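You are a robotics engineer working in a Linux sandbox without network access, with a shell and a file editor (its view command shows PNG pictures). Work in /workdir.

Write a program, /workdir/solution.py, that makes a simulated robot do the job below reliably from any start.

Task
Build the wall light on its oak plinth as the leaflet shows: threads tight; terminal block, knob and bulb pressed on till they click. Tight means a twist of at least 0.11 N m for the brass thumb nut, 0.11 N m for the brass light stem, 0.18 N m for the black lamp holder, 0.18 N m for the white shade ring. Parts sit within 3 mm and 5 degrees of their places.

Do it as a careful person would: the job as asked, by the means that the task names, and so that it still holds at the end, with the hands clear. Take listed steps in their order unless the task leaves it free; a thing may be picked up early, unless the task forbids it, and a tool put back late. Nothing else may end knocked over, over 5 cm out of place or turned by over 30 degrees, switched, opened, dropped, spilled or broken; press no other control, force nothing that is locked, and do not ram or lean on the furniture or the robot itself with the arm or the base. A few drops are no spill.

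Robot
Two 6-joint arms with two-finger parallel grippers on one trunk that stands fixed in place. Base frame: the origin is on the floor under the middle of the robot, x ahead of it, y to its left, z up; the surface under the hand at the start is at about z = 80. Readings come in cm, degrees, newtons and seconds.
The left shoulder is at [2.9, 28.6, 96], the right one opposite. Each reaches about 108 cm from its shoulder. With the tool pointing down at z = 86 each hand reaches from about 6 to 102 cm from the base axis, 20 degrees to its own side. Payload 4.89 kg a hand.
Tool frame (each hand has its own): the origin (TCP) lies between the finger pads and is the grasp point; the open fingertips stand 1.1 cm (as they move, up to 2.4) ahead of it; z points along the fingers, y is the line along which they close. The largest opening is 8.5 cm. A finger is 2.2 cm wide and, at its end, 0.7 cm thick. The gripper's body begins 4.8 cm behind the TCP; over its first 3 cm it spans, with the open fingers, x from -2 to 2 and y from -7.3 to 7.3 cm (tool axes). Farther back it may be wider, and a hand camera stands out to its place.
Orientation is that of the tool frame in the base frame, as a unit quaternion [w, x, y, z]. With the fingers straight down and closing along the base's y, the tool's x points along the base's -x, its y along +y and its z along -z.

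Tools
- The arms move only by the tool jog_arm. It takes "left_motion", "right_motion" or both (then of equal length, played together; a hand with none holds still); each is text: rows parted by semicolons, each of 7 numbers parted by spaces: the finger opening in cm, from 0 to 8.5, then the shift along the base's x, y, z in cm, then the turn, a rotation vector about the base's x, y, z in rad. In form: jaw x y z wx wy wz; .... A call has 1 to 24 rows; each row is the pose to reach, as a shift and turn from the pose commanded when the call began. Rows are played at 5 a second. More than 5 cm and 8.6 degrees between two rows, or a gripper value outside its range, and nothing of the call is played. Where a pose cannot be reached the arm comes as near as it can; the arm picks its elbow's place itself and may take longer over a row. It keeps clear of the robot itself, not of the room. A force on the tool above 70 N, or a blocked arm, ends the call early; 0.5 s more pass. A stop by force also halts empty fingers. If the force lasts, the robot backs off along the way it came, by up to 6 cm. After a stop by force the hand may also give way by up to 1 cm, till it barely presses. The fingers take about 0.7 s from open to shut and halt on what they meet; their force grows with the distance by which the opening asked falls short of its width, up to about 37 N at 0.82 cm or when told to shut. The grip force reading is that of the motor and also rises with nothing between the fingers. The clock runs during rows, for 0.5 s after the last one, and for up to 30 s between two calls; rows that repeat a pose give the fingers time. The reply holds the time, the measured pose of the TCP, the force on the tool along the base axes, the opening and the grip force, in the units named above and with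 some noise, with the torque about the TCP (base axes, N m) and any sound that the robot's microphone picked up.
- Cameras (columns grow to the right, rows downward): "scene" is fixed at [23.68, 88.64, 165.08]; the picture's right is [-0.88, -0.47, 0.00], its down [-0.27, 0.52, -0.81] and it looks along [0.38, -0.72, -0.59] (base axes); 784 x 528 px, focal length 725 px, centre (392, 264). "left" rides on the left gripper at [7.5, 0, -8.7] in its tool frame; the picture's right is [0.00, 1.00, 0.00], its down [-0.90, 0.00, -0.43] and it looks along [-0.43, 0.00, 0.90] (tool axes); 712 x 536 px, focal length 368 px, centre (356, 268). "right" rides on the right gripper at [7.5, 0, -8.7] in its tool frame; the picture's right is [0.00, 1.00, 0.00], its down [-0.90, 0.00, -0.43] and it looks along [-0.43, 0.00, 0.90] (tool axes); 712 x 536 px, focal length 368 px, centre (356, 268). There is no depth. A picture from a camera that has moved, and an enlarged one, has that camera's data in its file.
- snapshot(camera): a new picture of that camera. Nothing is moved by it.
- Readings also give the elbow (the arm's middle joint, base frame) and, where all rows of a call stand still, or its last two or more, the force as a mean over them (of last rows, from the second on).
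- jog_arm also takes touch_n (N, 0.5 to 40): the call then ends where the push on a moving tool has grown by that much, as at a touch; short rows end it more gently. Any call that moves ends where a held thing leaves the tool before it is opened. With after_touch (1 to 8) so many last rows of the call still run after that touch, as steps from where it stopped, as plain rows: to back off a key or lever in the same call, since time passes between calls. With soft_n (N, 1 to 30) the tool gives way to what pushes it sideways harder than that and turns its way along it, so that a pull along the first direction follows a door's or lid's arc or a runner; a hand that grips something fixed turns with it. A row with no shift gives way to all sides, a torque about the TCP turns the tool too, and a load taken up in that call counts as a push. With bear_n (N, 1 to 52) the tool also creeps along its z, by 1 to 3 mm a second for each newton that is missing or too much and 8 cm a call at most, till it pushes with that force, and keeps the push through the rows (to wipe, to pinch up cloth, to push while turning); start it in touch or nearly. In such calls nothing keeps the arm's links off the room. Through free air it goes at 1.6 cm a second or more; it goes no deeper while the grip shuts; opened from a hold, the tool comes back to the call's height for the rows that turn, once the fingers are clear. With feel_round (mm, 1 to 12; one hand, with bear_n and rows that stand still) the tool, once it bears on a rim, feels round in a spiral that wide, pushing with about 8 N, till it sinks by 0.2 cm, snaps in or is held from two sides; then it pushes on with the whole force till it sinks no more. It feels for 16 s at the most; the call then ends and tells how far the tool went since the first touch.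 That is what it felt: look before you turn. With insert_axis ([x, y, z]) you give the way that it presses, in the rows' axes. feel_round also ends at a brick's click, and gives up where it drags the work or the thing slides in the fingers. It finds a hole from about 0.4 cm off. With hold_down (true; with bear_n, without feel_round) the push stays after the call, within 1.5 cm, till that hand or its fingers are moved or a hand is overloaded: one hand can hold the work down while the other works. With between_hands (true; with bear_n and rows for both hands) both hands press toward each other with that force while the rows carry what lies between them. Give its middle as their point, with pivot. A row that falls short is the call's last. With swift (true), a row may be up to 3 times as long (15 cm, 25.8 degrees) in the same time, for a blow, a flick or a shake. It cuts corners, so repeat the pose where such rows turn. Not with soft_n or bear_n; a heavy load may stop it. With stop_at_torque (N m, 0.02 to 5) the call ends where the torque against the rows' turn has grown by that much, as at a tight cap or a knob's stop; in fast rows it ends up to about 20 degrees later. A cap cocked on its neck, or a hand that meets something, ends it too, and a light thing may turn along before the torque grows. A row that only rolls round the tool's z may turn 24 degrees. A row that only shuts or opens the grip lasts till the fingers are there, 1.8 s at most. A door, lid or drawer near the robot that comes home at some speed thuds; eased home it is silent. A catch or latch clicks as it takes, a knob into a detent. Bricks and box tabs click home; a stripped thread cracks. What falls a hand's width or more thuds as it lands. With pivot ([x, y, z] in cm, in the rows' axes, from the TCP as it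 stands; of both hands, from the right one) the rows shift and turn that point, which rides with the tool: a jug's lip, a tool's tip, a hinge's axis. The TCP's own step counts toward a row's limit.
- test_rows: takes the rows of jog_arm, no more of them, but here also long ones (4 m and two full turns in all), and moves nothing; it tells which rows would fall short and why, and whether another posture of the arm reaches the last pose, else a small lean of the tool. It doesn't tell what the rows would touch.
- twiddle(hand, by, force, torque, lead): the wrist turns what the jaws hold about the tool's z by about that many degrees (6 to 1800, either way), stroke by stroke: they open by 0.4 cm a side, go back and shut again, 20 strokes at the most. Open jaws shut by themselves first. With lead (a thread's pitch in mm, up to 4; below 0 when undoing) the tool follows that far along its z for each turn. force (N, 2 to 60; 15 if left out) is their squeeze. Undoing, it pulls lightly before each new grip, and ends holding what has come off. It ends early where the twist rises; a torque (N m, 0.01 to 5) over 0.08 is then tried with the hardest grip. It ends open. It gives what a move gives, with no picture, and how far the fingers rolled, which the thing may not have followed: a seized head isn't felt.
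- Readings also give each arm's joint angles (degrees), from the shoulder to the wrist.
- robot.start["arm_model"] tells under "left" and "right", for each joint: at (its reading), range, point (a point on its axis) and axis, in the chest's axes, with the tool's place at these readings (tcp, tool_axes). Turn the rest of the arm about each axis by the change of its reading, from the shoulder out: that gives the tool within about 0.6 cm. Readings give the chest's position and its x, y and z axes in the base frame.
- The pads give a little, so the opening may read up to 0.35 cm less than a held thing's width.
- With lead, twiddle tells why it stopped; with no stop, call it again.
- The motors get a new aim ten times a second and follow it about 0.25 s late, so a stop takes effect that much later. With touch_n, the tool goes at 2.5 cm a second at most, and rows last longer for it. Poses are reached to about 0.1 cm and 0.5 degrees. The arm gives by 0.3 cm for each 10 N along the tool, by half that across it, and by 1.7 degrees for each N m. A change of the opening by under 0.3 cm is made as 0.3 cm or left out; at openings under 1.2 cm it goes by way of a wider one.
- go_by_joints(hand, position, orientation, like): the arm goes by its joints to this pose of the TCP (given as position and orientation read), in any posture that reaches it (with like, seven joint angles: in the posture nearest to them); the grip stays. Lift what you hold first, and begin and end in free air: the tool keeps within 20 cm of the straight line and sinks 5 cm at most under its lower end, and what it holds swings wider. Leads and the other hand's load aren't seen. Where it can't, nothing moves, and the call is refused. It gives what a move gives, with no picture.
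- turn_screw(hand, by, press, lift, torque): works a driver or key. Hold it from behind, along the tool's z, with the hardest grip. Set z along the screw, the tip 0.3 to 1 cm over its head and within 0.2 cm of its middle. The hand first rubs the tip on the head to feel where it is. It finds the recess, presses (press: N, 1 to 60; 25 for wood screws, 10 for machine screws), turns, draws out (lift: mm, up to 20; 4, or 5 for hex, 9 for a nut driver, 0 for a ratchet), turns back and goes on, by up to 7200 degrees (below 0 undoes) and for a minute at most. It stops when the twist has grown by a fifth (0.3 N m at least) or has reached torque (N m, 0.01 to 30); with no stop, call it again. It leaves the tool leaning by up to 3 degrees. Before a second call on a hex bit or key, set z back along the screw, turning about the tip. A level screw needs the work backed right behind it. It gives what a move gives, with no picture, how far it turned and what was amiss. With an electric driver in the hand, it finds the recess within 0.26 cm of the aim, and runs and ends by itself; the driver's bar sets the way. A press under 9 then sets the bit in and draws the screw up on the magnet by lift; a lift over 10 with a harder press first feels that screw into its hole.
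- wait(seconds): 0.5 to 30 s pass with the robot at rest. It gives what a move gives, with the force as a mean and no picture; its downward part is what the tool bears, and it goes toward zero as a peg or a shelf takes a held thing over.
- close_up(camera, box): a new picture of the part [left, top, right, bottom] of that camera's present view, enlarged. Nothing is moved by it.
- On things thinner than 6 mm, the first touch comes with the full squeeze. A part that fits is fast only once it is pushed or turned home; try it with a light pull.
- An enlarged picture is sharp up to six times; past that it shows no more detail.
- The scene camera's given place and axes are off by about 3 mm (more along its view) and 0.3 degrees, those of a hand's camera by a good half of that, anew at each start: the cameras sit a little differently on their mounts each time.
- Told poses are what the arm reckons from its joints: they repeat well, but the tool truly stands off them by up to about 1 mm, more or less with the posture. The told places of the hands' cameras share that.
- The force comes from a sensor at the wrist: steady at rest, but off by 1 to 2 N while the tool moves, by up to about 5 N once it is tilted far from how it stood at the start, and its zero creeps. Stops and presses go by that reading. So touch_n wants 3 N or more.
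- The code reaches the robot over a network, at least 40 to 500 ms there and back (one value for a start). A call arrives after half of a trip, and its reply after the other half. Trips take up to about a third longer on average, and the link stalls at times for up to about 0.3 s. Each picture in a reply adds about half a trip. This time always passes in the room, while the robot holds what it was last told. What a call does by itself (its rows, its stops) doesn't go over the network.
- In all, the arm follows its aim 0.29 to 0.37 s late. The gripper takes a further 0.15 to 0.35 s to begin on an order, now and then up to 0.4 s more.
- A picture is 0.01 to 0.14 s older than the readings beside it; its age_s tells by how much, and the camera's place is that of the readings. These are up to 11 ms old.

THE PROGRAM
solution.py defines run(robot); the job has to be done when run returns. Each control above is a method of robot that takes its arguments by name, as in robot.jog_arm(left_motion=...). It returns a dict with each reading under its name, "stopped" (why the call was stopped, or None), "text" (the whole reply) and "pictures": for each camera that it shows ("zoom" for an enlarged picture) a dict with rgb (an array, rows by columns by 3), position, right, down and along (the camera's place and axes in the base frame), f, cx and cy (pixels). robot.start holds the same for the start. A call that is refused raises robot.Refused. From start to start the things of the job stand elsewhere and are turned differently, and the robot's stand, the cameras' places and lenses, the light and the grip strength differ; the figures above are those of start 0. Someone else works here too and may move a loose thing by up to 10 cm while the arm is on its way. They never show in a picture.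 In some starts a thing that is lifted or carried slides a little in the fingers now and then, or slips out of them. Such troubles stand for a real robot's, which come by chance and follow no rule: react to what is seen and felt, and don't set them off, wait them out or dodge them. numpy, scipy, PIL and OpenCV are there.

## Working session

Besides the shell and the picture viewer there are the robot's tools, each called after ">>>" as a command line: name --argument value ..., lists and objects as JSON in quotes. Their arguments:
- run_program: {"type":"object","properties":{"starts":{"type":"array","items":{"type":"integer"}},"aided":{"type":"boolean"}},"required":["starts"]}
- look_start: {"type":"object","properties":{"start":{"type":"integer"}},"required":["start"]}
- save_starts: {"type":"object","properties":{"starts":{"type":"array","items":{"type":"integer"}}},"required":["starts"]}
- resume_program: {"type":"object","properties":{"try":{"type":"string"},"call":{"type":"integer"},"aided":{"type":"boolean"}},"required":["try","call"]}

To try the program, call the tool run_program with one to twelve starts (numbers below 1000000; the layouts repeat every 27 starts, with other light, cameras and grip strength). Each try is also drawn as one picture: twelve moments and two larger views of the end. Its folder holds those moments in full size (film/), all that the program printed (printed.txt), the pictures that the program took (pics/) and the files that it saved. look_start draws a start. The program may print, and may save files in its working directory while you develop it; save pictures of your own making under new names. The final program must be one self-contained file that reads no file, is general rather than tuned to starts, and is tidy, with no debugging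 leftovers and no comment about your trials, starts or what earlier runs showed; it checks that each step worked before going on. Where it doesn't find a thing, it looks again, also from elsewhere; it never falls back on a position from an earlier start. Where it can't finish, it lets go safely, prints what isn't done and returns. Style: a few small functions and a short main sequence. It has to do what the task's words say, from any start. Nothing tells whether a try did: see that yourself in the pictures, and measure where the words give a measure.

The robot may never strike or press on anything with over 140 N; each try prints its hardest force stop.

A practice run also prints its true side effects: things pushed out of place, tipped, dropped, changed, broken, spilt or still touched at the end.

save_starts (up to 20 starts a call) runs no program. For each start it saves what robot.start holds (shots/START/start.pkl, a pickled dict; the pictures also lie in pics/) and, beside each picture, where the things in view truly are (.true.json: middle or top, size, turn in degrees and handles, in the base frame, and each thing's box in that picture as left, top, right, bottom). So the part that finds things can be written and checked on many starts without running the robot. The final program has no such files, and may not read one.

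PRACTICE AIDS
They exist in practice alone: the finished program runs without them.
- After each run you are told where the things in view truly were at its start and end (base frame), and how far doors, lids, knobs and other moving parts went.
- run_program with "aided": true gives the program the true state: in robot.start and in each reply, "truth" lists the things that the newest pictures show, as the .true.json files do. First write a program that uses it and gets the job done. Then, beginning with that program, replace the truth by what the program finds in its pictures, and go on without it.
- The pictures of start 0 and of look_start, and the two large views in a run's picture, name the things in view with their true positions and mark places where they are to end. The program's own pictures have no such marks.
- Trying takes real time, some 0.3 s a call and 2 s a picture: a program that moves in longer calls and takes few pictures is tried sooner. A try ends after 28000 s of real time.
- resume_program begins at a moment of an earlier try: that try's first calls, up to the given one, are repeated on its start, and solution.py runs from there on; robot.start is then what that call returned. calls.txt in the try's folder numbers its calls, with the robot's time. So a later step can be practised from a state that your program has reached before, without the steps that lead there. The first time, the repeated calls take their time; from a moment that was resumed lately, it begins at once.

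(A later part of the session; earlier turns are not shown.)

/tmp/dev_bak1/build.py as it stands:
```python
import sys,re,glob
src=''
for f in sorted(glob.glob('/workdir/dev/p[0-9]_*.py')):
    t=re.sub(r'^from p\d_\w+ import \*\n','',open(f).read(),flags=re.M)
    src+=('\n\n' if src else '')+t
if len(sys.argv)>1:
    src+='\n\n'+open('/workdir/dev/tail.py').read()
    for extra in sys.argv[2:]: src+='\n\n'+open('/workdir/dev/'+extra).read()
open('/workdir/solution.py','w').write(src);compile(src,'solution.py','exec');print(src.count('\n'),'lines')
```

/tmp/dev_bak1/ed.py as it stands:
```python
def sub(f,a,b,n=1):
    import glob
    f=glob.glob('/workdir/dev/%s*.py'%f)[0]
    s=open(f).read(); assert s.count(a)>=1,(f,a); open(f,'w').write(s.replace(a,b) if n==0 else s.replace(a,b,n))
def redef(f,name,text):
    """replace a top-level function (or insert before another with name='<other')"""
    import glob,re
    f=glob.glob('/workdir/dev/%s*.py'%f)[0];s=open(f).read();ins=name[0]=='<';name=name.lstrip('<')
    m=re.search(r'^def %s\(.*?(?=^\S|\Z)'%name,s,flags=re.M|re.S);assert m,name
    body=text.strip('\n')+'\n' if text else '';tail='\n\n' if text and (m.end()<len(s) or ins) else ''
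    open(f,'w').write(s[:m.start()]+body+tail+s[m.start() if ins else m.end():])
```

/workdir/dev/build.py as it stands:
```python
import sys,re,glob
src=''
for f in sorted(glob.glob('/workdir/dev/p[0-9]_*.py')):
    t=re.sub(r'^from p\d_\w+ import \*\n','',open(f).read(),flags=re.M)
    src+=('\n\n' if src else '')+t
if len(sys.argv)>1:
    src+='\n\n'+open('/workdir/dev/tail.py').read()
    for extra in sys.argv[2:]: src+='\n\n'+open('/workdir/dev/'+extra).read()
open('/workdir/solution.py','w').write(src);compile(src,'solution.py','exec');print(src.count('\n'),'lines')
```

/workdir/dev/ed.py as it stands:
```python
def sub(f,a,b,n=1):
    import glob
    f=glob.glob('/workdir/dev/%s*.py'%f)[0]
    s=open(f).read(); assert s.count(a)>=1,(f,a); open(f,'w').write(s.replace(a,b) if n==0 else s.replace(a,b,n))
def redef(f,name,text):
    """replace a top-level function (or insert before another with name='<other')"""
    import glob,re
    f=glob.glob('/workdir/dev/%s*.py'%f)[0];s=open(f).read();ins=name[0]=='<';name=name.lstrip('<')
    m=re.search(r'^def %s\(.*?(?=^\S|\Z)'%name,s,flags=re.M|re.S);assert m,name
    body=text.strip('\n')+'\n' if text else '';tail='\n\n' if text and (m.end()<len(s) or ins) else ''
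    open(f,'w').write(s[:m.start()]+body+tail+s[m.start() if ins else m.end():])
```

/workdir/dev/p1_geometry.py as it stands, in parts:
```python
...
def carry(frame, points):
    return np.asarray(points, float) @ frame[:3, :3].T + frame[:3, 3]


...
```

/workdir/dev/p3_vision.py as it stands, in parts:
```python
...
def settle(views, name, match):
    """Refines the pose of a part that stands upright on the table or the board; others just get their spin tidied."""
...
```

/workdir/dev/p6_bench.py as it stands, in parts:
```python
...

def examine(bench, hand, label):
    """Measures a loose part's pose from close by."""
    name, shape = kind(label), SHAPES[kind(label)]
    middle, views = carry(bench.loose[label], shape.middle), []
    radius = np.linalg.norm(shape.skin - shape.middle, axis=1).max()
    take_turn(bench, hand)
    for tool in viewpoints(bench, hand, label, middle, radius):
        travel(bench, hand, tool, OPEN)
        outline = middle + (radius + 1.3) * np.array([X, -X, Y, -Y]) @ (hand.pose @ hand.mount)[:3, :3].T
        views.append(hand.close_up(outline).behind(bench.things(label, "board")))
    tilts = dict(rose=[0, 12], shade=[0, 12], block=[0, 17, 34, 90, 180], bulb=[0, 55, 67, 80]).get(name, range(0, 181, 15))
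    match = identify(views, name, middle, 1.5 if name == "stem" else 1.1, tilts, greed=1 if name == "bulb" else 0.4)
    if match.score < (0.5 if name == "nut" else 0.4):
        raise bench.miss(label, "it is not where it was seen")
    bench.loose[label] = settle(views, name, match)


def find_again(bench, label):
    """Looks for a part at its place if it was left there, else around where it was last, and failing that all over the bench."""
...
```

```bash
cd /workdir; python3 dev/lg.py 020 236 380 470 | cut -c1-250 | head -120
```

```text
#380 t644 r1298 fit 36 verify knob score 0.66 len 20.5 p[ 81.04 -11.28  83.38] tilt 0.2 dir 52 yaw 89.9 moved [ 0.02  0.01 -0.07] 0.2 deg
#380 t644 r1298 > complete stem
#380 t644 r1298 > examine left stem
  #382 t648 r n17 [8.50 -43.03 -38.69 26.06 0.00 0.00 -1.05]  -> p[38.01, -49.98, 114.03] tilt0.3 j6 -38 gap8.50 g0 F[-0.2, 0.5, 0.0] M[-0.06, -0.01, -0.01]  
  #384 t653 l n15 [8.50 32.19 -35.77 -25.26 0.00 0.00 0.00]  -> p[70.23, 14.21, 88.77] tilt0.2 j6 12 gap8.50 g0 F[-0.1, -0.1, -0.5] M[0.0, 0.0, 0.0]  
  #387 t655 l n4 [8.50 0.00 5.40 0.00 0.00 0.00 0.00]  -> p[70.24, 19.65, 88.82] tilt0.1 j6 8 gap8.50 g0 F[-0.1, -0.3, -0.2] M[0.05, -0.01, -0.02]  
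#388 t655 r1312 identify 37 stem score 0.66 len 47.9 p[65.73 17.23 81.68] tilt 89.2 dir -2 yaw -3.1 mid [69.06 17.08 81.73]
#388 t655 r1312 seen p[65.73 17.23 81.68] tilt 89.2 dir -2 yaw 177.5
#388 t655 r1312 > pick stem
#388 t655 r1312 > best_grasp stem
#388 t655 r1314 grasp right incline 80 width 1.8 shallow False open 3.4000000000000004 direct False
  #390 t662 l n14 [8.50 -32.19 30.37 25.26 0.00 0.00 0.00]  -> p[37.99, 50.01, 114.05] tilt0.1 j6 -38 gap8.50 g0 F[0.6, -0.1, -0.6] M[0.02, 0.08, -0.01]  
  #392 t668 r n24 [3.40 32.82 67.01 -27.35 0.25 -0.01 3.09]  -> p[70.75, 17.01, 86.66] tilt9.1 j6 -146 gap3.36 g0 F[-0.2, 0.8, -0.1] M[-0.13, -0.03, 0.01]  
  #393 t669 r n1 [3.40 0.00 0.00 0.00 0.00 0.00 0.00]  -> p[70.76, 16.99, 86.68] tilt9.1 j6 -145 gap3.36 g0 F[0.0, 0.7, 0.3] M[-0.12, -0.01, 0.03]  
  #394 t671 r n7 [3.40 -0.46 0.02 -2.83 0.00 0.00 0.00] {touch_n: 6} -> p[70.35, 16.97, 83.84] tilt9.1 j6 -145 gap3.36 g0 F[-0.2, 0.9, 0.6] M[-0.13, -0.05, 0.01]  
  #395 t673 r n1 [0.00 0.00 0.00 0.00 0.00 0.00 0.00]  -> p[70.36, 16.96, 83.85] tilt9.1 j6 -145 gap1.75 g31 F[-0.5, 0.7, 1.0] M[-0.13, -0.12, 0.01]  
  #396 t675 r n5 [0.00 0.46 -0.02 3.83 0.02 -0.03 0.00]  -> p[70.85, 17.02, 87.69] tilt8.2 j6 -146 gap1.75 g31 F[-0.3, 0.8, -0.5] M[-0.13, -0.05, -0.02]  
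#396 t675 r1340 > set_down right
#397 t675 r0 TEST right hand would fall short: row 4, 5, 6, 7, 8, 9, 10, 11, 12, 13, 14, 15 (row 4: joint 3 at its end (1 is at the shoulder); short by 0.4 cm and 3.0 degrees; another posture of the arm reaches the las
#398 t675 r0 TEST right hand would fall short: row 6, 7, 8, 9, 10, 11, 12, 13, 14, 15, 16 (row 6: joint 3 at its end (1 is at the shoulder); short by 0.9 cm and 7.0 degrees; another posture of the arm reaches the last
#399 t675 r0 TEST right hand would fall short: row 3, 4, 5, 6, 7, 8, 9, 10, 11, 12 (row 3: joint 3 at its end (1 is at the shoulder); short by 0.5 cm and 4.0 degrees; another posture of the arm reaches the last pose)
#400 t675 r0 TEST right hand would fall short: row 3, 4, 5, 6, 7, 8, 9, 10, 11, 12 (row 3: joint 3 at its end (1 is at the shoulder); short by 0.5 cm and 4.0 degrees; another posture of the arm reaches the last pose)
#401 t675 r0 TEST right hand would fall short: row 3, 4, 5, 6, 7, 8, 9 (row 3: joint 3 at its end (1 is at the shoulder); short by 0.5 cm and 4.0 degrees; another posture of the arm reaches the last pose)
#402 t675 r0 TEST right hand would fall short: row 4, 5, 6, 7, 8, 9, 10 (row 4: joint 3 at its end (1 is at the shoulder); short by 1.9 cm and 12.0 degrees; another posture of the arm reaches the last pose)
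#403 t675 r0 TEST right hand would fall short: row 4, 5, 6, 7, 8, 9, 10 (row 4: joint 3 at its end (1 is at the shoulder); short by 1.2 cm and 8.0 degrees; another posture of the arm reaches the last pose)
#404 t675 r0 TEST right hand would fall short: row 5, 6, 7, 8, 9, 10, 11 (row 5: joint 3 at its end (1 is at the shoulder); short by 0.5 cm and 4.0 degrees; another posture of the arm reaches the last pose)
  #406 t682 r n24 [0.00 -12.38 -28.96 20.00 -0.15 0.01 -2.42]  -> p[58.46, -11.97, 107.65] tilt2.2 j6 -22 gap1.75 g31 F[-0.2, 0.3, -0.3] M[-0.06, 0.02, -0.02]  
  #407 t688 r n24 [0.00 -6.79 18.73 -12.59 -1.36 0.41 0.86]  -> p[51.63, 6.81, 95.08] tilt76.6 j6 -11 gap1.75 g31 F[2.7, 1.2, 0.1] M[0.03, 0.2, -0.32]  
  #408 t689 r n4 [0.00 0.00 0.00 -8.40 -0.07 0.07 -0.00]  -> p[51.68, 6.77, 86.7] tilt79.7 j6 -12 gap1.75 g31 F[3.7, 1.0, 0.6] M[0.1, 0.22, -0.47]  
#409 t689 r1370 fit 38 check_hold stem score 0.47 len 18.5 p[52.07  4.81 81.97] tilt 1.0 dir -113 yaw 100.1 moved [ 0.01  0.05 -0.05] 0.6 deg
#409 t689 r1370 fit 39 check_hold stem score 0.45 len 19.6 p[52.08  4.79 81.94] tilt 1.5 dir -122 yaw 99.8 moved [ 0.02  0.03 -0.08] 1.1 deg
  #410 t691 r n5 [0.00 0.01 -0.00 -1.17 -0.01 0.00 0.00] {touch_n: 4} -> p[51.67, 6.8, 85.5] tilt80.1 j6 -12 gap1.75 g31 F[2.8, 1.4, 0.0] M[0.01, 0.18, -0.35]  
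  #411 t694 r n11 [0.00 0.00 0.00 -1.60 -0.00 -0.00 0.00] {touch_n: 3} -> p[51.64, 6.74, 84.72] tilt80.1 j6 -11 gap1.75 g30 F[3.4, 1.5, 1.2] M[0.01, 0.19, -0.42] stopped in row 8 (right hand): the force on the tool changed by as much as was asked; th
#411 t694 r1377 > let_go right
  #412 t695 r n1 [2.80 0.00 0.00 0.00 0.00 0.00 0.00]  -> p[51.63, 6.74, 84.72] tilt80.1 j6 -11 gap2.76 g0 F[3.1, 1.3, 0.7] M[0.03, 0.2, -0.4]  
  #413 t697 r n4 [2.80 -0.50 2.77 0.49 0.05 -0.05 0.00]  -> p[51.14, 9.49, 85.2] tilt77.6 j6 -11 gap2.76 g0 F[2.7, 1.1, 0.8] M[0.04, 0.17, -0.35]  
#413 t697 r1380 > examine left stem
  #415 t701 r n17 [8.50 -13.14 -59.51 28.79 1.19 -0.93 -1.41]  -> p[38.0, -49.95, 114.03] tilt0.0 j6 -38 gap8.50 g0 F[-0.3, 0.5, -0.1] M[-0.08, -0.03, -0.01]  
  #417 t706 l n15 [8.50 13.71 -48.24 -23.70 0.00 0.00 -0.52]  -> p[51.7, 1.73, 90.35] tilt0.2 j6 -1 gap8.50 g0 F[0.1, 0.1, -0.1] M[-0.01, 0.02, -0.02]  
  #420 t708 l n4 [8.50 2.70 4.68 0.00 0.00 0.00 0.00]  -> p[54.38, 6.42, 90.33] tilt0.2 j6 -6 gap8.50 g0 F[-0.2, -0.1, -0.1] M[0.01, -0.03, -0.01]  
#421 t708 r1396 identify 40 stem score 0.53 len 41.1 p[50.17 -0.42 80.56] tilt 89.1 dir 69 yaw 70.7 mid [51.36  2.69 80.61]
#421 t708 r1396 seen p[50.17 -0.42 80.56] tilt 89.1 dir 69 yaw -110.8
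#421 t708 r1396 > pick stem
#421 t708 r1396 > best_grasp stem
#421 t708 r1398 grasp left incline 80 width 1.8 shallow False open 3.4000000000000004 direct False
  #423 t714 l n13 [3.40 -2.43 -2.11 -4.76 -0.16 -0.06 -1.41]  -> p[52.0, 4.29, 85.61] tilt9.1 j6 -88 gap3.36 g0 F[0.4, 0.0, -0.1] M[0.0, 0.08, 0.0]  
  #424 t716 l n7 [3.40 -0.16 -0.43 -2.83 0.00 0.00 0.00] {touch_n: 6} -> p[51.82, 3.91, 82.78] tilt9.1 j6 -88 gap3.36 g0 F[0.2, 0.0, 0.6] M[0.03, 0.03, 0.01]  
  #425 t717 l n1 [0.00 0.00 0.00 0.00 0.00 0.00 0.00]  -> p[51.82, 3.91, 82.78] tilt9.2 j6 -88 gap1.78 g31 F[-0.1, 0.1, 0.6] M[0.01, 0.04, 0.01]  
  #426 t719 l n5 [0.00 0.16 0.43 3.83 0.00 0.00 0.00]  -> p[52.0, 4.35, 86.58] tilt9.1 j6 -88 gap1.78 g31 F[-0.3, -0.3, -1.2] M[0.03, -0.03, 0.01]  
#426 t719 r1413 > set_down left
  #428 t724 l n19 [0.00 -0.31 -7.65 0.13 1.50 -0.41 0.15]  -> p[51.66, -3.3, 86.71] tilt80.2 j6 -12 gap1.78 g30 F[2.7, -1.4, 1.3] M[-0.22, 0.11, 0.31]  
#429 t724 r1423 fit 41 check_hold stem score 0.38 len 18.1 p[51.98 -1.44 82.08] tilt 0.5 dir 67 yaw -100.0 moved [-0.05 -0.2   0.03] 0.8 deg
#429 t724 r1423 fit 42 check_hold stem score 0.40 len 18.3 p[51.96 -1.49 82.14] tilt 0.2 dir 42 yaw -100.0 moved [-0.06 -0.25  0.09] 0.5 deg
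  #430 t726 l n5 [0.00 0.03 0.14 -1.25 0.01 -0.01 0.00] {touch_n: 4} -> p[51.72, -3.25, 85.9] tilt80.6 j6 -11 gap1.78 g31 F[2.5, -1.4, 2.5] M[-0.16, 0.11, 0.28] stopped in row 4 (left hand): the force on the tool changed by as much as was asked; the 
  #431 t727 l n14 [0.00 -0.02 0.07 -2.09 0.00 0.00 0.00] {touch_n: 3} -> p[51.72, -3.24, 85.9] tilt80.6 j6 -11 gap1.78 g31 F[2.6, -1.2, 2.2] M[-0.13, 0.1, 0.29] stopped in row 3 (left hand): the force on the tool changed by as much as was asked; the 
#431 t727 r1429 > let_go left
  #432 t728 l n1 [2.80 0.00 0.00 0.00 0.00 0.00 0.00]  -> p[51.72, -3.25, 85.91] tilt80.6 j6 -11 gap2.80 g0 F[2.5, -1.2, 1.6] M[-0.17, 0.11, 0.28]  
  #433 t730 l n5 [2.80 -0.52 -2.92 0.49 0.00 0.00 0.00]  -> p[51.17, -6.18, 86.37] tilt80.6 j6 -10 gap2.80 g0 F[3.1, -1.0, 1.4] M[-0.15, 0.11, 0.34]  
#433 t730 r1433 > examine right stem
  #435 t735 l n18 [8.50 -13.20 56.16 27.61 -1.21 -1.01 1.42]  -> p[38.05, 49.99, 114.0] tilt0.2 j6 -38 gap8.50 g0 F[0.3, -0.3, -0.1] M[0.05, 0.05, -0.01]  
  #437 t739 r n15 [8.50 16.46 46.93 -22.43 0.00 0.00 0.52]  -> p[54.45, -3.03, 91.54] tilt0.3 j6 -4 gap8.50 g0 F[0.2, 0.3, 0.0] M[-0.06, 0.04, -0.01]  
  #440 t741 r n4 [8.50 -2.70 4.68 0.00 0.00 0.00 0.00]  -> p[51.73, 1.67, 91.6] tilt0.3 j6 2 gap8.50 g0 F[-0.3, 0.5, 0.1] M[-0.05, -0.04, 0.01]  
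#441 t741 r1451 identify 43 stem score 0.13 len 41.1 p[52.5   0.44 79.93] tilt 30.5 dir -177 yaw 180.0 mid [50.81  0.35 82.81]
#441 t741 r1451 ! examine it is not where it was seen
#441 t741 r1451 > free_hands
#441 t741 r1451 > find_again stem
  #443 t746 r n14 [8.50 5.34 -6.28 13.93 0.00 0.00 1.57]  -> p[57.06, -4.59, 105.48] tilt0.3 j6 -96 gap8.50 g0 F[0.0, 0.5, -0.3] M[-0.08, -0.01, -0.02]  
  #446 t748 r n4 [8.50 -4.68 -2.70 0.00 0.00 0.00 0.00]  -> p[52.47, -7.31, 105.55] tilt0.3 j6 -96 gap8.50 g0 F[0.0, 0.9, 0.3] M[-0.12, 0.01, 0.0]  
#447 t748 r1461 > examine left stem
  #449 t753 r n17 [8.50 -14.42 -42.62 8.50 0.00 0.00 -2.09]  -> p[38.0, -49.95, 114.05] tilt0.3 j6 -38 gap8.50 g0 F[0.2, 0.1, 0.0] M[0.0, 0.05, -0.02]  
  #451 t759 l n24 [8.50 10.57 -44.94 -26.08 0.00 0.00 -3.14]  -> p[48.49, 5.08, 87.87] tilt0.4 j6 -153 gap8.50 g0 F[0.3, 0.1, 0.2] M[-0.01, 0.04, -0.01]  
  #452 t760 l n1 [8.50 0.08 -0.02 0.05 -0.01 -0.00 0.00]  -> p[48.69, 5.03, 87.97] tilt0.3 j6 -153 gap8.50 g0 F[0.3, -0.3, -0.2] M[0.05, 0.05, -0.01]  
  #455 t762 l n4 [8.50 -0.12 -5.37 -0.05 0.00 0.00 -0.00]  -> p[48.49, -0.35, 87.88] tilt0.4 j6 -148 gap8.50 g0 F[0.2, 0.0, -0.1] M[0.02, 0.04, -0.01]  
#456 t762 r1480 identify 44 stem score 0.65 len 41.0 p[48.52  5.67 80.94] tilt 92.8 dir -67 yaw 117.2 mid [49.82  2.6  80.77]
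#456 t762 r1480 seen p[48.52  5.67 80.94] tilt 92.8 dir -67 yaw -67.1
#456 t762 r1480 > pick stem
#456 t762 r1480 > best_grasp stem
#456 t762 r1482 grasp right incline 80 width 1.8 shallow False open 3.4000000000000004 direct False
  #458 t770 l n24 [8.50 -10.57 50.34 26.08 0.00 0.00 3.14]  -> p[37.96, 50.03, 113.99] tilt0.3 j6 -38 gap8.50 g0 F[0.3, -0.5, -0.5] M[0.09, 0.05, -0.02]  
  #459 t771 l n1 [8.50 0.00 0.00 0.00 0.00 0.00 0.00]  -> p[37.97, 50.02, 113.98] tilt0.4 j6 -38 gap8.50 g0 F[0.1, -0.4, -0.5] M[0.07, 0.02, -0.02]  
  #461 t776 r n17 [3.40 12.17 51.75 -28.16 0.22 -0.15 1.96]  -> p[50.19, 1.83, 85.86] tilt12.8 j6 -86 gap3.43 g0 F[-0.4, 0.5, -0.2] M[-0.08, -0.07, -0.02]  
  #462 t778 r n8 [3.40 -0.27 0.63 -3.00 0.00 0.00 0.00] {touch_n: 6} -> p[49.9, 2.4, 82.89] tilt12.8 j6 -85 gap3.43 g0 F[0.1, 0.6, -0.2] M[-0.09, 0.02, 0.02]  
  #463 t779 r n1 [0.00 0.00 0.00 0.00 0.00 0.00 0.00]  -> p[49.91, 2.41, 82.9] tilt12.8 j6 -85 gap1.78 g31 F[0.0, 0.3, 0.2] M[-0.04, -0.03, 0.0]  
  #464 t781 r n5 [0.00 0.27 -0.63 4.00 0.00 0.00 0.00]  -> p[50.2, 1.81, 86.89] tilt12.8 j6 -86 gap1.78 g31 F[0.4, 0.2, -1.7] M[-0.03, 0.07, -0.02]  
#464 t781 r1508 > set_down right
  #466 t787 r n24 [0.00 7.23 0.81 2.00 -0.33 1.96 -2.18]  -> p[57.43, 2.58, 88.92] tilt72.2 j6 56 gap1.78 g31 F[0.5, -1.7, -3.3] M[0.33, 0.08, 0.01]  
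  #467 t789 r n7 [0.00 0.99 0.11 -3.37 0.06 0.39 -0.13]  -> p[58.34, 2.72, 85.44] tilt80.1 j6 78 gap1.78 g30 F[0.6, -1.7, -3.1] M[0.31, 0.07, 0.05]  
#468 t789 r1524 fit 45 check_hold stem score 0.50 len 19.8 p[57.98  4.93 81.93] tilt 3.2 dir -86 yaw -80.1 moved [-0.01  0.16 -0.05] 3.1 deg
#468 t789 r1524 fit 46 check_hold stem score 0.50 len 19.9 p[57.99  4.92 81.93] tilt 3.3 dir -86 yaw -80.2 moved [-0.    0.15 -0.04] 3.2 deg
  #469 t791 r n5 [0.00 -0.01 0.04 -1.04 -0.05 -0.01 -0.00] {touch_n: 4} -> p[58.37, 2.75, 84.44] tilt76.9 j6 82 gap1.78 g31 F[1.2, -1.1, -3.1] M[0.3, 0.08, 0.13]  
  #470 t794 r n11 [0.00 0.00 0.00 -1.60 0.00 0.00 0.00] {touch_n: 3} -> p[58.37, 2.74, 83.6] tilt77.0 j6 82 gap1.78 g31 F[0.8, -1.9, -1.5] M[0.33, 0.07, 0.06] stopped in row 9 (right hand): the force on the tool changed by as much as was asked; the c
#470 t794 r1532 > let_go right
```

```bash
cd /workdir/dev; cat > /tmp/e3.py <<'E'
from ed import *
sub('p6_','''def examine(bench, hand, label):
    """Measures a loose part's pose from close by."""
''','''def examine(bench, hand, label, last=False):
    """Measures a loose part's pose from close by, and once more if it lay off the middle of the pictures."""
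''')
sub('p6_','''    bench.loose[label] = settle(views, name, match)
''','''    bench.loose[label] = settle(views, name, match)
    if np.linalg.norm(carry(match.pose, shape.middle) - middle) > 1.5 and not last:
        examine(bench, hand, label, last=True)
''')
E
PYTHONPATH=.:$PYTHONPATH python3 /tmp/e3.py; cd ..; python3 dev/build.py dev
```

```text
1454 lines
```

>>> run_program --starts '[244,245,247,248,250,253,254,255]'

```text
start 244: the program ran to its end; ended at 950 s after 529 calls; force stops 0; side effects: none; picture: runs/021_start244/film.png
truly, at the start (base frame, cm): brass cover rose middle [86.5, 13.5, 83.4], turned -90.0 degrees; brass gallery cup middle [76.3, 15.0, 81.5], turned 18.0 degrees; green enamel shade middle [84.8, -25.7, 82.4], turned 77.0 degrees; lever terminal block middle [69.9, 16.9, 81.6], turned 66.0 degrees; brass thumb nut middle [83.5, 24.3, 81.7], turned 66.0 degrees; brass thumb nut middle [62.8, 27.0, 80.8], turned 47.0 degrees; black dimmer knob middle [64.8, -4.4, 80.8], turned 84.0 degrees; brass light stem middle [62.1, -0.1, 80.9], turned 14.0 degrees; black lamp holder middle [59.9, -11.2, 82.2], turned -144.0 degrees; white shade ring middle [68.2, -38.6, 80.6], turned -19.0 degrees; opal globe bulb middle [71.5, -25.2, 84.1], turned -90.0 degrees; drill driver chuck middle [88.7, 36.0, 100.7], turned to -0.0 degrees (shut 0.0, open 360.0)
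truly, at the end (base frame, cm): brass cover rose middle [81.1, -2.7, 85.6], turned -91.0 degrees; brass gallery cup middle [81.1, -2.7, 93.3], turned -3.0 degrees; green enamel shade middle [81.2, -2.6, 96.8], turned 91.0 degrees; lever terminal block middle [81.0, -2.6, 84.0], turned 90.0 degrees; brass thumb nut middle [81.1, 1.0, 86.5], turned -14.0 degrees; brass thumb nut middle [81.0, -6.2, 86.5], turned -39.0 degrees; black dimmer knob middle [81.0, -11.3, 84.3], turned 39.0 degrees; brass light stem middle [81.1, -2.7, 90.5], turned 32.0 degrees; black lamp holder middle [81.1, -2.7, 95.0], turned 178.0 degrees; white shade ring middle [81.1, -2.7, 96.1], turned -17.0 degrees; opal globe bulb middle [81.1, -2.7, 99.3], turned -75.0 degrees
truly, parts that move: drill driver chuck turns from 0 (shut) to 360 (open) degrees: -0 at the start, -0 to -0 on the way, -0 at the end; drill driver trigger slides from 0 (shut) to 8 (open) mm: -0 at the start, -0 to -0 on the way, -0 at the end; drill driver direction switch slides from 0 (shut) to 8 (open) mm: 0 at the start, 0 to 0 on the way, 0 at the end; arbor press lever turns from 0 (shut) to 100 (open) degrees: -0 at the start, -0 to -0 on the way, -0 at the end; arbor press ram slides from 0 (shut) to 40 (open) mm: -0 at the start, -0 to -0 on the way, -0 at the end; smoke detector test button slides from 0 (shut) to 4 (open) mm: -0 at the start, -0 to -0 on the way, -0 at the end; glue gun switch turns from -8 (shut) to 8 (open) degrees: -8 at the start, -8 to -8 on the way, -8 at the end; drill driver battery release button slides from 0 (shut) to 4 (open) mm: -0 at the start, -0 to -0 on the way, -0 at the end
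The wall light is built.

start 245: the program ran to its end; ended at 1177 s after 623 calls; force stops 0; side effects: none; picture: runs/021_start245/film.png
truly, at the start (base frame, cm): brass cover rose middle [89.6, 21.2, 83.4], turned 84.0 degrees; brass gallery cup middle [78.0, 34.2, 80.6], turned -127.0 degrees; green enamel shade middle [88.8, -21.7, 82.4], turned 100.0 degrees; lever terminal block middle [66.5, 5.2, 81.4], turned 6.0 degrees; brass thumb nut middle [69.9, 9.9, 81.7], turned 97.0 degrees; brass thumb nut middle [66.1, 26.5, 80.8], turned 7.0 degrees; black dimmer knob middle [59.4, -6.6, 80.8], turned 70.0 degrees; brass light stem middle [90.9, 40.3, 80.9], turned -117.0 degrees; black lamp holder middle [70.2, -10.6, 83.1], turned 31.0 degrees; white shade ring middle [67.3, -25.8, 81.5], turned -66.0 degrees; opal globe bulb middle [60.4, -21.2, 81.9], turned -127.0 degrees; oak moulding middle [72.0, -44.0, 84.0], turned -90.0 degrees; green block battery middle [79.0, -38.0, 80.8], turned -90.0 degrees; smoke detector test button middle [84.8, -43.0, 83.4], slid to -0.0 (shut 0.0, open 0.4); grey block battery middle [89.0, -43.0, 83.9], turned -90.0 degrees; smoke detector middle [87.0, -43.0, 81.5], turned -90.0 degrees
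truly, at the end (base frame, cm): brass cover rose middle [81.4, 2.4, 85.6], turned 89.0 degrees; brass gallery cup middle [81.3, 2.4, 93.3], turned -159.0 degrees; green enamel shade middle [81.4, 2.5, 96.8], turned 147.0 degrees; lever terminal block middle [81.3, 2.5, 84.0], turned 90.0 degrees; brass thumb nut middle [81.3, 6.1, 86.5], turned 12.0 degrees; brass thumb nut middle [81.3, -1.1, 86.5], turned -97.0 degrees; black dimmer knob middle [81.3, -6.2, 84.3], turned 99.0 degrees; brass light stem middle [81.4, 2.4, 90.5], turned -20.0 degrees; black lamp holder middle [81.4, 2.4, 95.0], turned 9.0 degrees; white shade ring middle [81.4, 2.4, 96.1], turned -46.0 degrees; opal globe bulb middle [81.4, 2.4, 99.3], turned -41.0 degrees
truly, parts that move: smoke detector test button slides from 0 (shut) to 4 (open) mm: -0 at the start, -0 to -0 on the way, -0 at the end; drill driver chuck turns from 0 (shut) to 360 (open) degrees: -0 at the start, -0 to 6.7 on the way, 6.7 at the end; drill driver trigger slides from 0 (shut) to 8 (open) mm: -0 at the start, -0 to -0 on the way, -0 at the end; drill driver direction switch slides from 0 (shut) to 8 (open) mm: 0 at the start, 0 to 0 on the way, 0 at the end; arbor press lever turns from 0 (shut) to 100 (open) degrees: -0 at the start, -0 to -0 on the way, -0 at the end; glue gun switch turns from -8 (shut) to 8 (open) degrees: -8 at the start, -8 to -8 on the way, -8 at the end; arbor press ram slides from 0 (shut) to 40 (open) mm: -0 at the start, -0 to -0 on the way, -0 at the end; fluted dowel slides from 0 (shut) to 25 (open) mm: 0 at the start, 0 to 0 on the way, 0 at the end
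The wall light is built.

start 247: the program ran to its end; ended at 961 s after 583 calls; force stops 0; side effects: none; picture: runs/021_start247/film.png
truly, at the start (base frame, cm): brass cover rose middle [86.5, 8.5, 83.4], turned -90.0 degrees; brass gallery cup middle [72.6, 3.1, 81.5], turned 156.0 degrees; green enamel shade middle [87.4, -32.3, 82.4], turned -81.0 degrees; lever terminal block middle [91.2, 17.0, 81.6], turned 108.0 degrees; brass thumb nut middle [75.2, 9.7, 81.7], turned -169.0 degrees; brass thumb nut middle [68.3, 20.7, 81.7], turned -60.0 degrees; black dimmer knob middle [67.2, -17.8, 81.7], turned 93.0 degrees; brass light stem middle [69.2, 11.0, 81.8], turned 23.0 degrees; black lamp holder middle [59.8, -24.5, 82.2], turned 149.0 degrees; white shade ring middle [65.9, -39.3, 81.2], turned -64.0 degrees; opal globe bulb middle [71.5, -30.2, 84.1], turned -90.0 degrees; oak moulding middle [72.0, -54.0, 84.0], turned -90.0 degrees; oak light plinth middle [81.0, -10.0, 83.9], turned -90.0 degrees; drill driver chuck middle [88.7, 31.0, 100.7], turned to -0.0 degrees (shut 0.0, open 360.0); green block battery middle [79.0, -48.0, 80.8], turned -90.0 degrees; wall light kit board middle [81.0, -10.0, 81.0], turned -90.0 degrees
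truly, at the end (base frame, cm): brass cover rose middle [81.1, -7.7, 85.6], turned -90.0 degrees; brass gallery cup middle [81.0, -7.7, 93.3], turned 143.0 degrees; green enamel shade middle [81.2, -7.6, 96.8], turned -112.0 degrees; lever terminal block middle [81.0, -7.6, 84.0], turned 89.0 degrees; brass thumb nut middle [81.0, -4.0, 86.5], turned 137.0 degrees; brass thumb nut middle [81.0, -11.2, 86.5], turned -55.0 degrees; black dimmer knob middle [81.0, -16.3, 84.3], turned 152.0 degrees; brass light stem middle [81.1, -7.7, 90.5], turned -58.0 degrees; black lamp holder middle [81.1, -7.7, 95.0], turned 129.0 degrees; white shade ring middle [81.1, -7.7, 96.1], turned -51.0 degrees; opal globe bulb middle [81.1, -7.7, 99.3], turned -76.0 degrees
truly, parts that move: drill driver chuck turns from 0 (shut) to 360 (open) degrees: -0 at the start, -0 to -0 on the way, -0 at the end; drill driver trigger slides from 0 (shut) to 8 (open) mm: -0 at the start, -0 to -0 on the way, -0 at the end; drill driver direction switch slides from 0 (shut) to 8 (open) mm: 0 at the start, 0 to 0 on the way, 0 at the end; drill driver battery release button slides from 0 (shut) to 4 (open) mm: -0 at the start, -0 to -0 on the way, -0 at the end; arbor press lever turns from 0 (shut) to 100 (open) degrees: -0 at the start, -0 to -0 on the way, -0 at the end; arbor press ram slides from 0 (shut) to 40 (open) mm: -0 at the start, -0 to -0 on the way, -0 at the end; smoke detector test button slides from 0 (shut) to 4 (open) mm: -0 at the start, -0 to -0 on the way, -0 at the end; glue gun switch turns from -8 (shut) to 8 (open) degrees: -8 at the start, -8 to -8 on the way, -8 at the end
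rose: it slipped out of the fingers
The wall light is built.

start 248: the program ran to its end; ended at 970 s after 574 calls; force stops 0; side effects: none; picture: runs/021_start248/film.png
truly, at the start (base frame, cm): brass cover rose middle [86.5, 23.5, 83.4], turned -90.0 degrees; brass gallery cup middle [67.4, 13.0, 81.5], turned 123.0 degrees; green enamel shade middle [88.6, -18.0, 82.4], turned -4.0 degrees; lever terminal block middle [86.3, 32.2, 81.6], turned -53.0 degrees; brass thumb nut middle [73.2, 29.4, 81.7], turned 98.0 degrees; brass thumb nut middle [68.1, 29.0, 81.7], turned -114.0 degrees; black dimmer knob middle [60.8, 0.0, 80.8], turned 173.0 degrees; brass light stem middle [78.7, 38.5, 81.1], turned 5.0 degrees; black lamp holder middle [68.2, -8.5, 83.1], turned -26.0 degrees; white shade ring middle [70.7, -26.4, 81.4], turned -155.0 degrees; opal globe bulb middle [58.3, -17.7, 81.9], turned -179.0 degrees; oak moulding middle [72.0, -39.0, 84.0], turned -90.0 degrees; green block battery middle [79.0, -33.0, 80.8], turned -90.0 degrees
truly, at the end (base frame, cm): brass cover rose middle [81.2, 7.3, 85.6], turned -90.0 degrees; brass gallery cup middle [81.2, 7.2, 93.3], turned 120.0 degrees; green enamel shade middle [81.2, 7.2, 96.8], turned 66.0 degrees; brass thumb nut middle [81.1, 11.0, 86.5], turned 55.0 degrees; brass thumb nut middle [81.1, 3.8, 86.5], turned -151.0 degrees; black dimmer knob middle [81.1, -1.3, 84.3], turned 113.0 degrees; brass light stem middle [81.2, 7.3, 90.5], turned 84.0 degrees; black lamp holder middle [81.2, 7.3, 95.0], turned -41.0 degrees; white shade ring middle [81.2, 7.3, 96.1], turned -128.0 degrees; opal globe bulb middle [81.2, 7.3, 99.3], turned -151.0 degrees
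truly, parts that move: drill driver chuck turns from 0 (shut) to 360 (open) degrees: -0 at the start, -0 to -0 on the way, -0 at the end; drill driver direction switch slides from 0 (shut) to 8 (open) mm: 0 at the start, 0 to 0 on the way, 0 at the end; drill driver battery release button slides from 0 (shut) to 4 (open) mm: -0 at the start, -0 to -0 on the way, -0 at the end; glue gun switch turns from -8 (shut) to 8 (open) degrees: -8 at the start, -8 to -8 on the way, -8 at the end; arbor press lever turns from 0 (shut) to 100 (open) degrees: -0 at the start, -0 to -0 on the way, -0 at the end; arbor press ram slides from 0 (shut) to 40 (open) mm: -0 at the start, -0 to -0 on the way, -0 at the end; glue gun trigger slides from 0 (shut) to 12 (open) mm: -0 at the start, -0 to -0 on the way, -0 at the end; smoke detector test button slides from 0 (shut) to 4 (open) mm: -0 at the start, -0 to -0 on the way, -0 at the end
nut1: the fingers did not find it
The wall light is built.

start 250: the program ran to its end; ended at 898 s after 541 calls; force stops 0; side effects: none; picture: runs/021_start250/film.png
truly, at the start (base frame, cm): brass cover rose middle [83.0, 6.9, 83.4], turned -100.0 degrees; brass gallery cup middle [71.5, 5.0, 81.5], turned -90.0 degrees; green enamel shade middle [80.5, -31.5, 82.4], turned -90.0 degrees; lever terminal block middle [65.1, -0.9, 81.6], turned 138.0 degrees; brass thumb nut middle [60.7, 13.1, 80.8], turned -112.0 degrees; brass thumb nut middle [65.3, 15.1, 81.7], turned -37.0 degrees; black dimmer knob middle [57.3, -16.2, 80.8], turned 117.0 degrees; brass light stem middle [68.0, 9.9, 81.8], turned 136.0 degrees; black lamp holder middle [63.3, -7.8, 83.1], turned 141.0 degrees; white shade ring middle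 [58.2, -35.5, 80.6], turned 149.0 degrees; opal globe bulb middle [66.5, -30.2, 84.1], turned -90.0 degrees; oak moulding middle [67.0, -54.0, 84.0], turned -90.0 degrees; green block battery middle [74.0, -48.0, 80.8], turned -90.0 degrees; drill driver middle [94.5, 31.0, 94.4], turned 90.0 degrees; drill driver battery release button middle [90.6, 31.0, 83.8], slid to -0.0 (shut 0.0, open 0.4); blue crew t-shirt middle [79.0, 46.3, 84.5], its own corners (two of the hem, then the upper outer ends) [[68.2, 45.5, 80.8], [80.0, 46.9, 80.1], [68.6, 39.8, 80.1], [71.7, 52.3, 80.1]], the middle of its top edge [91.7, 43.1, 80.3], 11% lying open
truly, at the end (base frame, cm): brass cover rose middle [76.2, -7.7, 85.6], turned -90.0 degrees; brass gallery cup middle [76.1, -7.7, 93.3], turned -106.0 degrees; green enamel shade middle [76.2, -7.6, 96.8], turned -81.0 degrees; lever terminal block middle [76.1, -7.6, 84.0], turned 89.0 degrees; brass thumb nut middle [76.0, -11.2, 86.5], turned 173.0 degrees; brass thumb nut middle [76.1, -4.0, 86.5], turned -89.0 degrees; black dimmer knob middle [76.0, -16.3, 84.3], turned 56.0 degrees; brass light stem middle [76.2, -7.7, 90.5], turned -95.0 degrees; black lamp holder middle [76.2, -7.7, 95.0], turned 117.0 degrees; white shade ring middle [76.2, -7.7, 96.1], turned 162.0 degrees; opal globe bulb middle [76.2, -7.7, 99.3], turned -75.0 degrees; oak moulding middle [67.0, -54.0, 84.0], turned -90.0 degrees
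truly, parts that move: drill driver battery release button slides from 0 (shut) to 4 (open) mm: -0 at the start, -0 to -0 on the way, -0 at the end; drill driver chuck turns from 0 (shut) to 360 (open) degrees: -0 at the start, -0 to -0 on the way, -0 at the end; laser level switch turns from -8 (shut) to 8 (open) degrees: -8 at the start, -8 to -8 on the way, -8 at the end; drill driver trigger slides from 0 (shut) to 8 (open) mm: -0 at the start, -0 to -0 on the way, -0 at the end; drill driver direction switch slides from 0 (shut) to 8 (open) mm: 0 at the start, 0 to 0 on the way, 0 at the end; arbor press ram slides from 0 (shut) to 40 (open) mm: -0 at the start, -0 to -0 on the way, -0 at the end; fluted dowel slides from 0 (shut) to 25 (open) mm: 0 at the start, 0 to 0 on the way, 0 at the end; smoke detector test button slides from 0 (shut) to 4 (open) mm: -0 at the start, -0 to -0 on the way, -0 at the end
The wall light is built.

start 253: the program ran to its end; ended at 1084 s after 553 calls; force stops 0; side effects: none; picture: runs/021_start253/film.png
truly, at the start (base frame, cm): brass cover rose middle [88.1, 18.6, 83.4], turned -107.0 degrees; brass gallery cup middle [66.6, 23.2, 81.4], turned -109.0 degrees; green enamel shade middle [86.2, -22.4, 82.4], turned -18.0 degrees; lever terminal block middle [70.9, 9.7, 81.6], turned -76.0 degrees; brass thumb nut middle [90.3, 33.7, 80.8], turned 149.0 degrees; brass thumb nut middle [66.4, 32.0, 80.8], turned 65.0 degrees; black dimmer knob middle [70.2, -12.8, 81.7], turned -8.0 degrees; brass light stem middle [76.3, 19.8, 81.8], turned 98.0 degrees; black lamp holder middle [68.5, 3.2, 83.1], turned -158.0 degrees; white shade ring middle [55.4, -31.1, 80.6], turned 153.0 degrees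; opal globe bulb middle [63.8, -21.0, 81.9], turned -17.0 degrees; oak moulding middle [72.0, -44.0, 84.0], turned -90.0 degrees; drill driver chuck middle [88.7, 41.0, 100.7], turned to -0.0 degrees (shut 0.0, open 360.0); green block battery middle [79.0, -38.0, 80.8], turned -90.0 degrees; oak light plinth middle [81.0, 0.0, 83.9], turned -90.0 degrees
truly, at the end (base frame, cm): brass cover rose middle [81.1, 2.4, 85.6], turned -91.0 degrees; brass gallery cup middle [81.1, 2.5, 93.3], turned -132.0 degrees; green enamel shade middle [81.1, 2.5, 96.8], turned 15.0 degrees; brass thumb nut middle [81.0, 6.1, 86.5], turned 47.0 degrees; brass thumb nut middle [81.0, -1.1, 86.5], turned -28.0 degrees; black dimmer knob middle [80.9, -6.2, 84.3], turned 21.0 degrees; brass light stem middle [81.1, 2.4, 90.5], turned -66.0 degrees; black lamp holder middle [81.1, 2.4, 95.0], turned 168.0 degrees; white shade ring middle [81.1, 2.4, 96.1], turned 162.0 degrees; opal globe bulb middle [81.1, 2.4, 99.3], turned -105.0 degrees
truly, parts that move: drill driver chuck turns from 0 (shut) to 360 (open) degrees: -0 at the start, -0 to -0 on the way, 0 at the end; drill driver trigger slides from 0 (shut) to 8 (open) mm: -0 at the start, -0 to -0 on the way, -0 at the end; drill driver direction switch slides from 0 (shut) to 8 (open) mm: 0 at the start, 0 to 0 on the way, 0 at the end; arbor press lever turns from 0 (shut) to 100 (open) degrees: -0 at the start, -0 to -0 on the way, -0 at the end; arbor press ram slides from 0 (shut) to 40 (open) mm: -0 at the start, -0 to -0 on the way, -0 at the end; smoke detector test button slides from 0 (shut) to 4 (open) mm: -0 at the start, -0 to -0 on the way, -0 at the end; glue gun trigger slides from 0 (shut) to 12 (open)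 mm: -0 at the start, -0 to -0 on the way, -0 at the end; glue gun switch turns from -8 (shut) to 8 (open) degrees: -8 at the start, -8 to -8 on the way, -8 at the end
nut1: the arm was stopped on its way
The wall light is built.

start 254: the program ran to its end; ended at 920 s after 543 calls; force stops 0; side effects: none; picture: runs/021_start254/film.png
truly, at the start (base frame, cm): brass cover rose middle [86.5, 28.5, 83.4], turned -90.0 degrees; brass gallery cup middle [74.8, 37.7, 81.5], turned -148.0 degrees; green enamel shade middle [85.5, -11.5, 82.4], turned -90.0 degrees; lever terminal block middle [88.3, 40.7, 81.6], turned -121.0 degrees; brass thumb nut middle [68.8, 23.3, 81.7], turned 63.0 degrees; brass thumb nut middle [59.2, 39.3, 80.8], turned 101.0 degrees; black dimmer knob middle [70.2, 11.1, 81.7], turned -52.0 degrees; brass light stem middle [71.3, 19.1, 81.8], turned 144.0 degrees; black lamp holder middle [69.8, -2.1, 83.1], turned 149.0 degrees; white shade ring middle [63.6, -19.7, 80.6], turned -95.0 degrees; opal globe bulb middle [61.6, -11.3, 81.9], turned -135.0 degrees; oak moulding middle [72.0, -34.0, 84.0], turned -90.0 degrees; drill driver chuck middle [88.7, 51.0, 100.7], turned to -0.0 degrees (shut 0.0, open 360.0); green block battery middle [79.0, -28.0, 80.8], turned -90.0 degrees; oak light plinth middle [81.0, 10.0, 83.9], turned -90.0 degrees; wall light kit board middle [81.0, 10.0, 81.0], turned -90.0 degrees
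truly, at the end (base frame, cm): brass cover rose middle [81.0, 12.4, 85.6], turned -90.0 degrees; brass gallery cup middle [81.0, 12.5, 93.3], turned -168.0 degrees; green enamel shade middle [81.0, 12.5, 96.8], turned -48.0 degrees; brass thumb nut middle [80.9, 16.1, 86.5], turned -21.0 degrees; brass thumb nut middle [80.9, 8.9, 86.5], turned 6.0 degrees; black dimmer knob middle [80.9, 3.8, 84.3], turned -113.0 degrees; brass light stem middle [81.0, 12.4, 90.5], turned 111.0 degrees; black lamp holder middle [81.0, 12.4, 95.0], turned 127.0 degrees; white shade ring middle [81.0, 12.4, 96.1], turned -97.0 degrees; opal globe bulb middle [81.0, 12.4, 99.3], turned -134.0 degrees
truly, parts that move: drill driver chuck turns from 0 (shut) to 360 (open) degrees: -0 at the start, -0 to -0 on the way, -0 at the end; drill driver trigger slides from 0 (shut) to 8 (open) mm: -0 at the start, -0 to -0 on the way, -0 at the end; drill driver direction switch slides from 0 (shut) to 8 (open) mm: 0 at the start, 0 to 0 on the way, 0 at the end; drill driver battery release button slides from 0 (shut) to 4 (open) mm: -0 at the start, -0 to -0 on the way, -0 at the end; arbor press lever turns from 0 (shut) to 100 (open) degrees: -0 at the start, -0 to -0 on the way, -0 at the end; glue gun trigger slides from 0 (shut) to 12 (open) mm: -0 at the start, -0 to -0 on the way, -0 at the end; glue gun switch turns from -8 (shut) to 8 (open) degrees: -8 at the start, -8 to -8 on the way, -8 at the end; arbor press ram slides from 0 (shut) to 40 (open) mm: -0 at the start, -0 to -0 on the way, -0 at the end
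nut2: it slipped out of the fingers
The wall light is built.

start 255: the program ran to its end; ended at 1295 s after 635 calls; force stops 0; side effects: none; picture: runs/021_start255/film.png
truly, at the start (base frame, cm): brass cover rose middle [87.7, 6.9, 83.4], turned -179.0 degrees; brass gallery cup middle [73.8, 6.5, 81.5], turned -5.0 degrees; green enamel shade middle [85.5, -31.5, 82.4], turned -90.0 degrees; lever terminal block middle [65.2, 8.8, 80.9], turned -95.0 degrees; brass thumb nut middle [85.7, 16.6, 81.7], turned 99.0 degrees; brass thumb nut middle [69.0, 23.4, 80.8], turned 153.0 degrees; black dimmer knob middle [69.2, -5.8, 81.7], turned 67.0 degrees; brass light stem middle [74.5, 11.0, 81.8], turned 37.0 degrees; black lamp holder middle [67.8, -14.2, 83.1], turned -72.0 degrees; white shade ring middle [71.4, -41.9, 81.2], turned 91.0 degrees; opal globe bulb middle [61.1, -33.8, 81.9], turned 126.0 degrees; oak moulding middle [72.0, -54.0, 84.0], turned -90.0 degrees; green block battery middle [79.0, -48.0, 80.8], turned -90.0 degrees; drill driver chuck middle [88.7, 31.0, 100.7], turned to -0.0 degrees (shut 0.0, open 360.0); smoke detector test button middle [84.8, -53.0, 83.4], slid to -0.0 (shut 0.0, open 0.4); smoke detector middle [87.0, -53.0, 81.5], turned -90.0 degrees
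truly, at the end (base frame, cm): brass cover rose middle [81.1, -7.6, 85.6], turned 89.0 degrees; brass gallery cup middle [81.0, -7.6, 93.3], turned -25.0 degrees; green enamel shade middle [81.1, -7.5, 96.8], turned -85.0 degrees; lever terminal block middle [81.0, -7.5, 84.0], turned -90.0 degrees; brass thumb nut middle [81.0, -3.9, 86.5], turned 15.0 degrees; brass thumb nut middle [81.0, -11.1, 86.5], turned 114.0 degrees; black dimmer knob middle [80.9, -16.2, 84.3], turned 11.0 degrees; brass light stem middle [81.1, -7.6, 90.5], turned -109.0 degrees; black lamp holder middle [81.1, -7.6, 95.0], turned -107.0 degrees; white shade ring middle [81.1, -7.6, 96.1], turned 98.0 degrees; opal globe bulb middle [81.1, -7.6, 99.3], turned 180.0 degrees
truly, parts that move: drill driver chuck turns from 0 (shut) to 360 (open) degrees: -0 at the start, -24.9 to -0 on the way, -18.8 at the end; smoke detector test button slides from 0 (shut) to 4 (open) mm: -0 at the start, -0 to -0 on the way, -0 at the end; drill driver trigger slides from 0 (shut) to 8 (open) mm: -0 at the start, -0 to -0 on the way, -0 at the end; drill driver direction switch slides from 0 (shut) to 8 (open) mm: 0 at the start, 0 to 0 on the way, 0 at the end; drill driver battery release button slides from 0 (shut) to 4 (open) mm: -0 at the start, -0 to -0 on the way, -0 at the end; arbor press lever turns from 0 (shut) to 100 (open) degrees: -0 at the start, -0 to -0 on the way, -0 at the end; arbor press ram slides from 0 (shut) to 40 (open) mm: -0 at the start, -0 to -0 on the way, -0 at the end; glue gun switch turns from -8 (shut) to 8 (open) degrees: -8 at the start, -8 to -8 on the way, -8 at the end
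The wall light is built.
```

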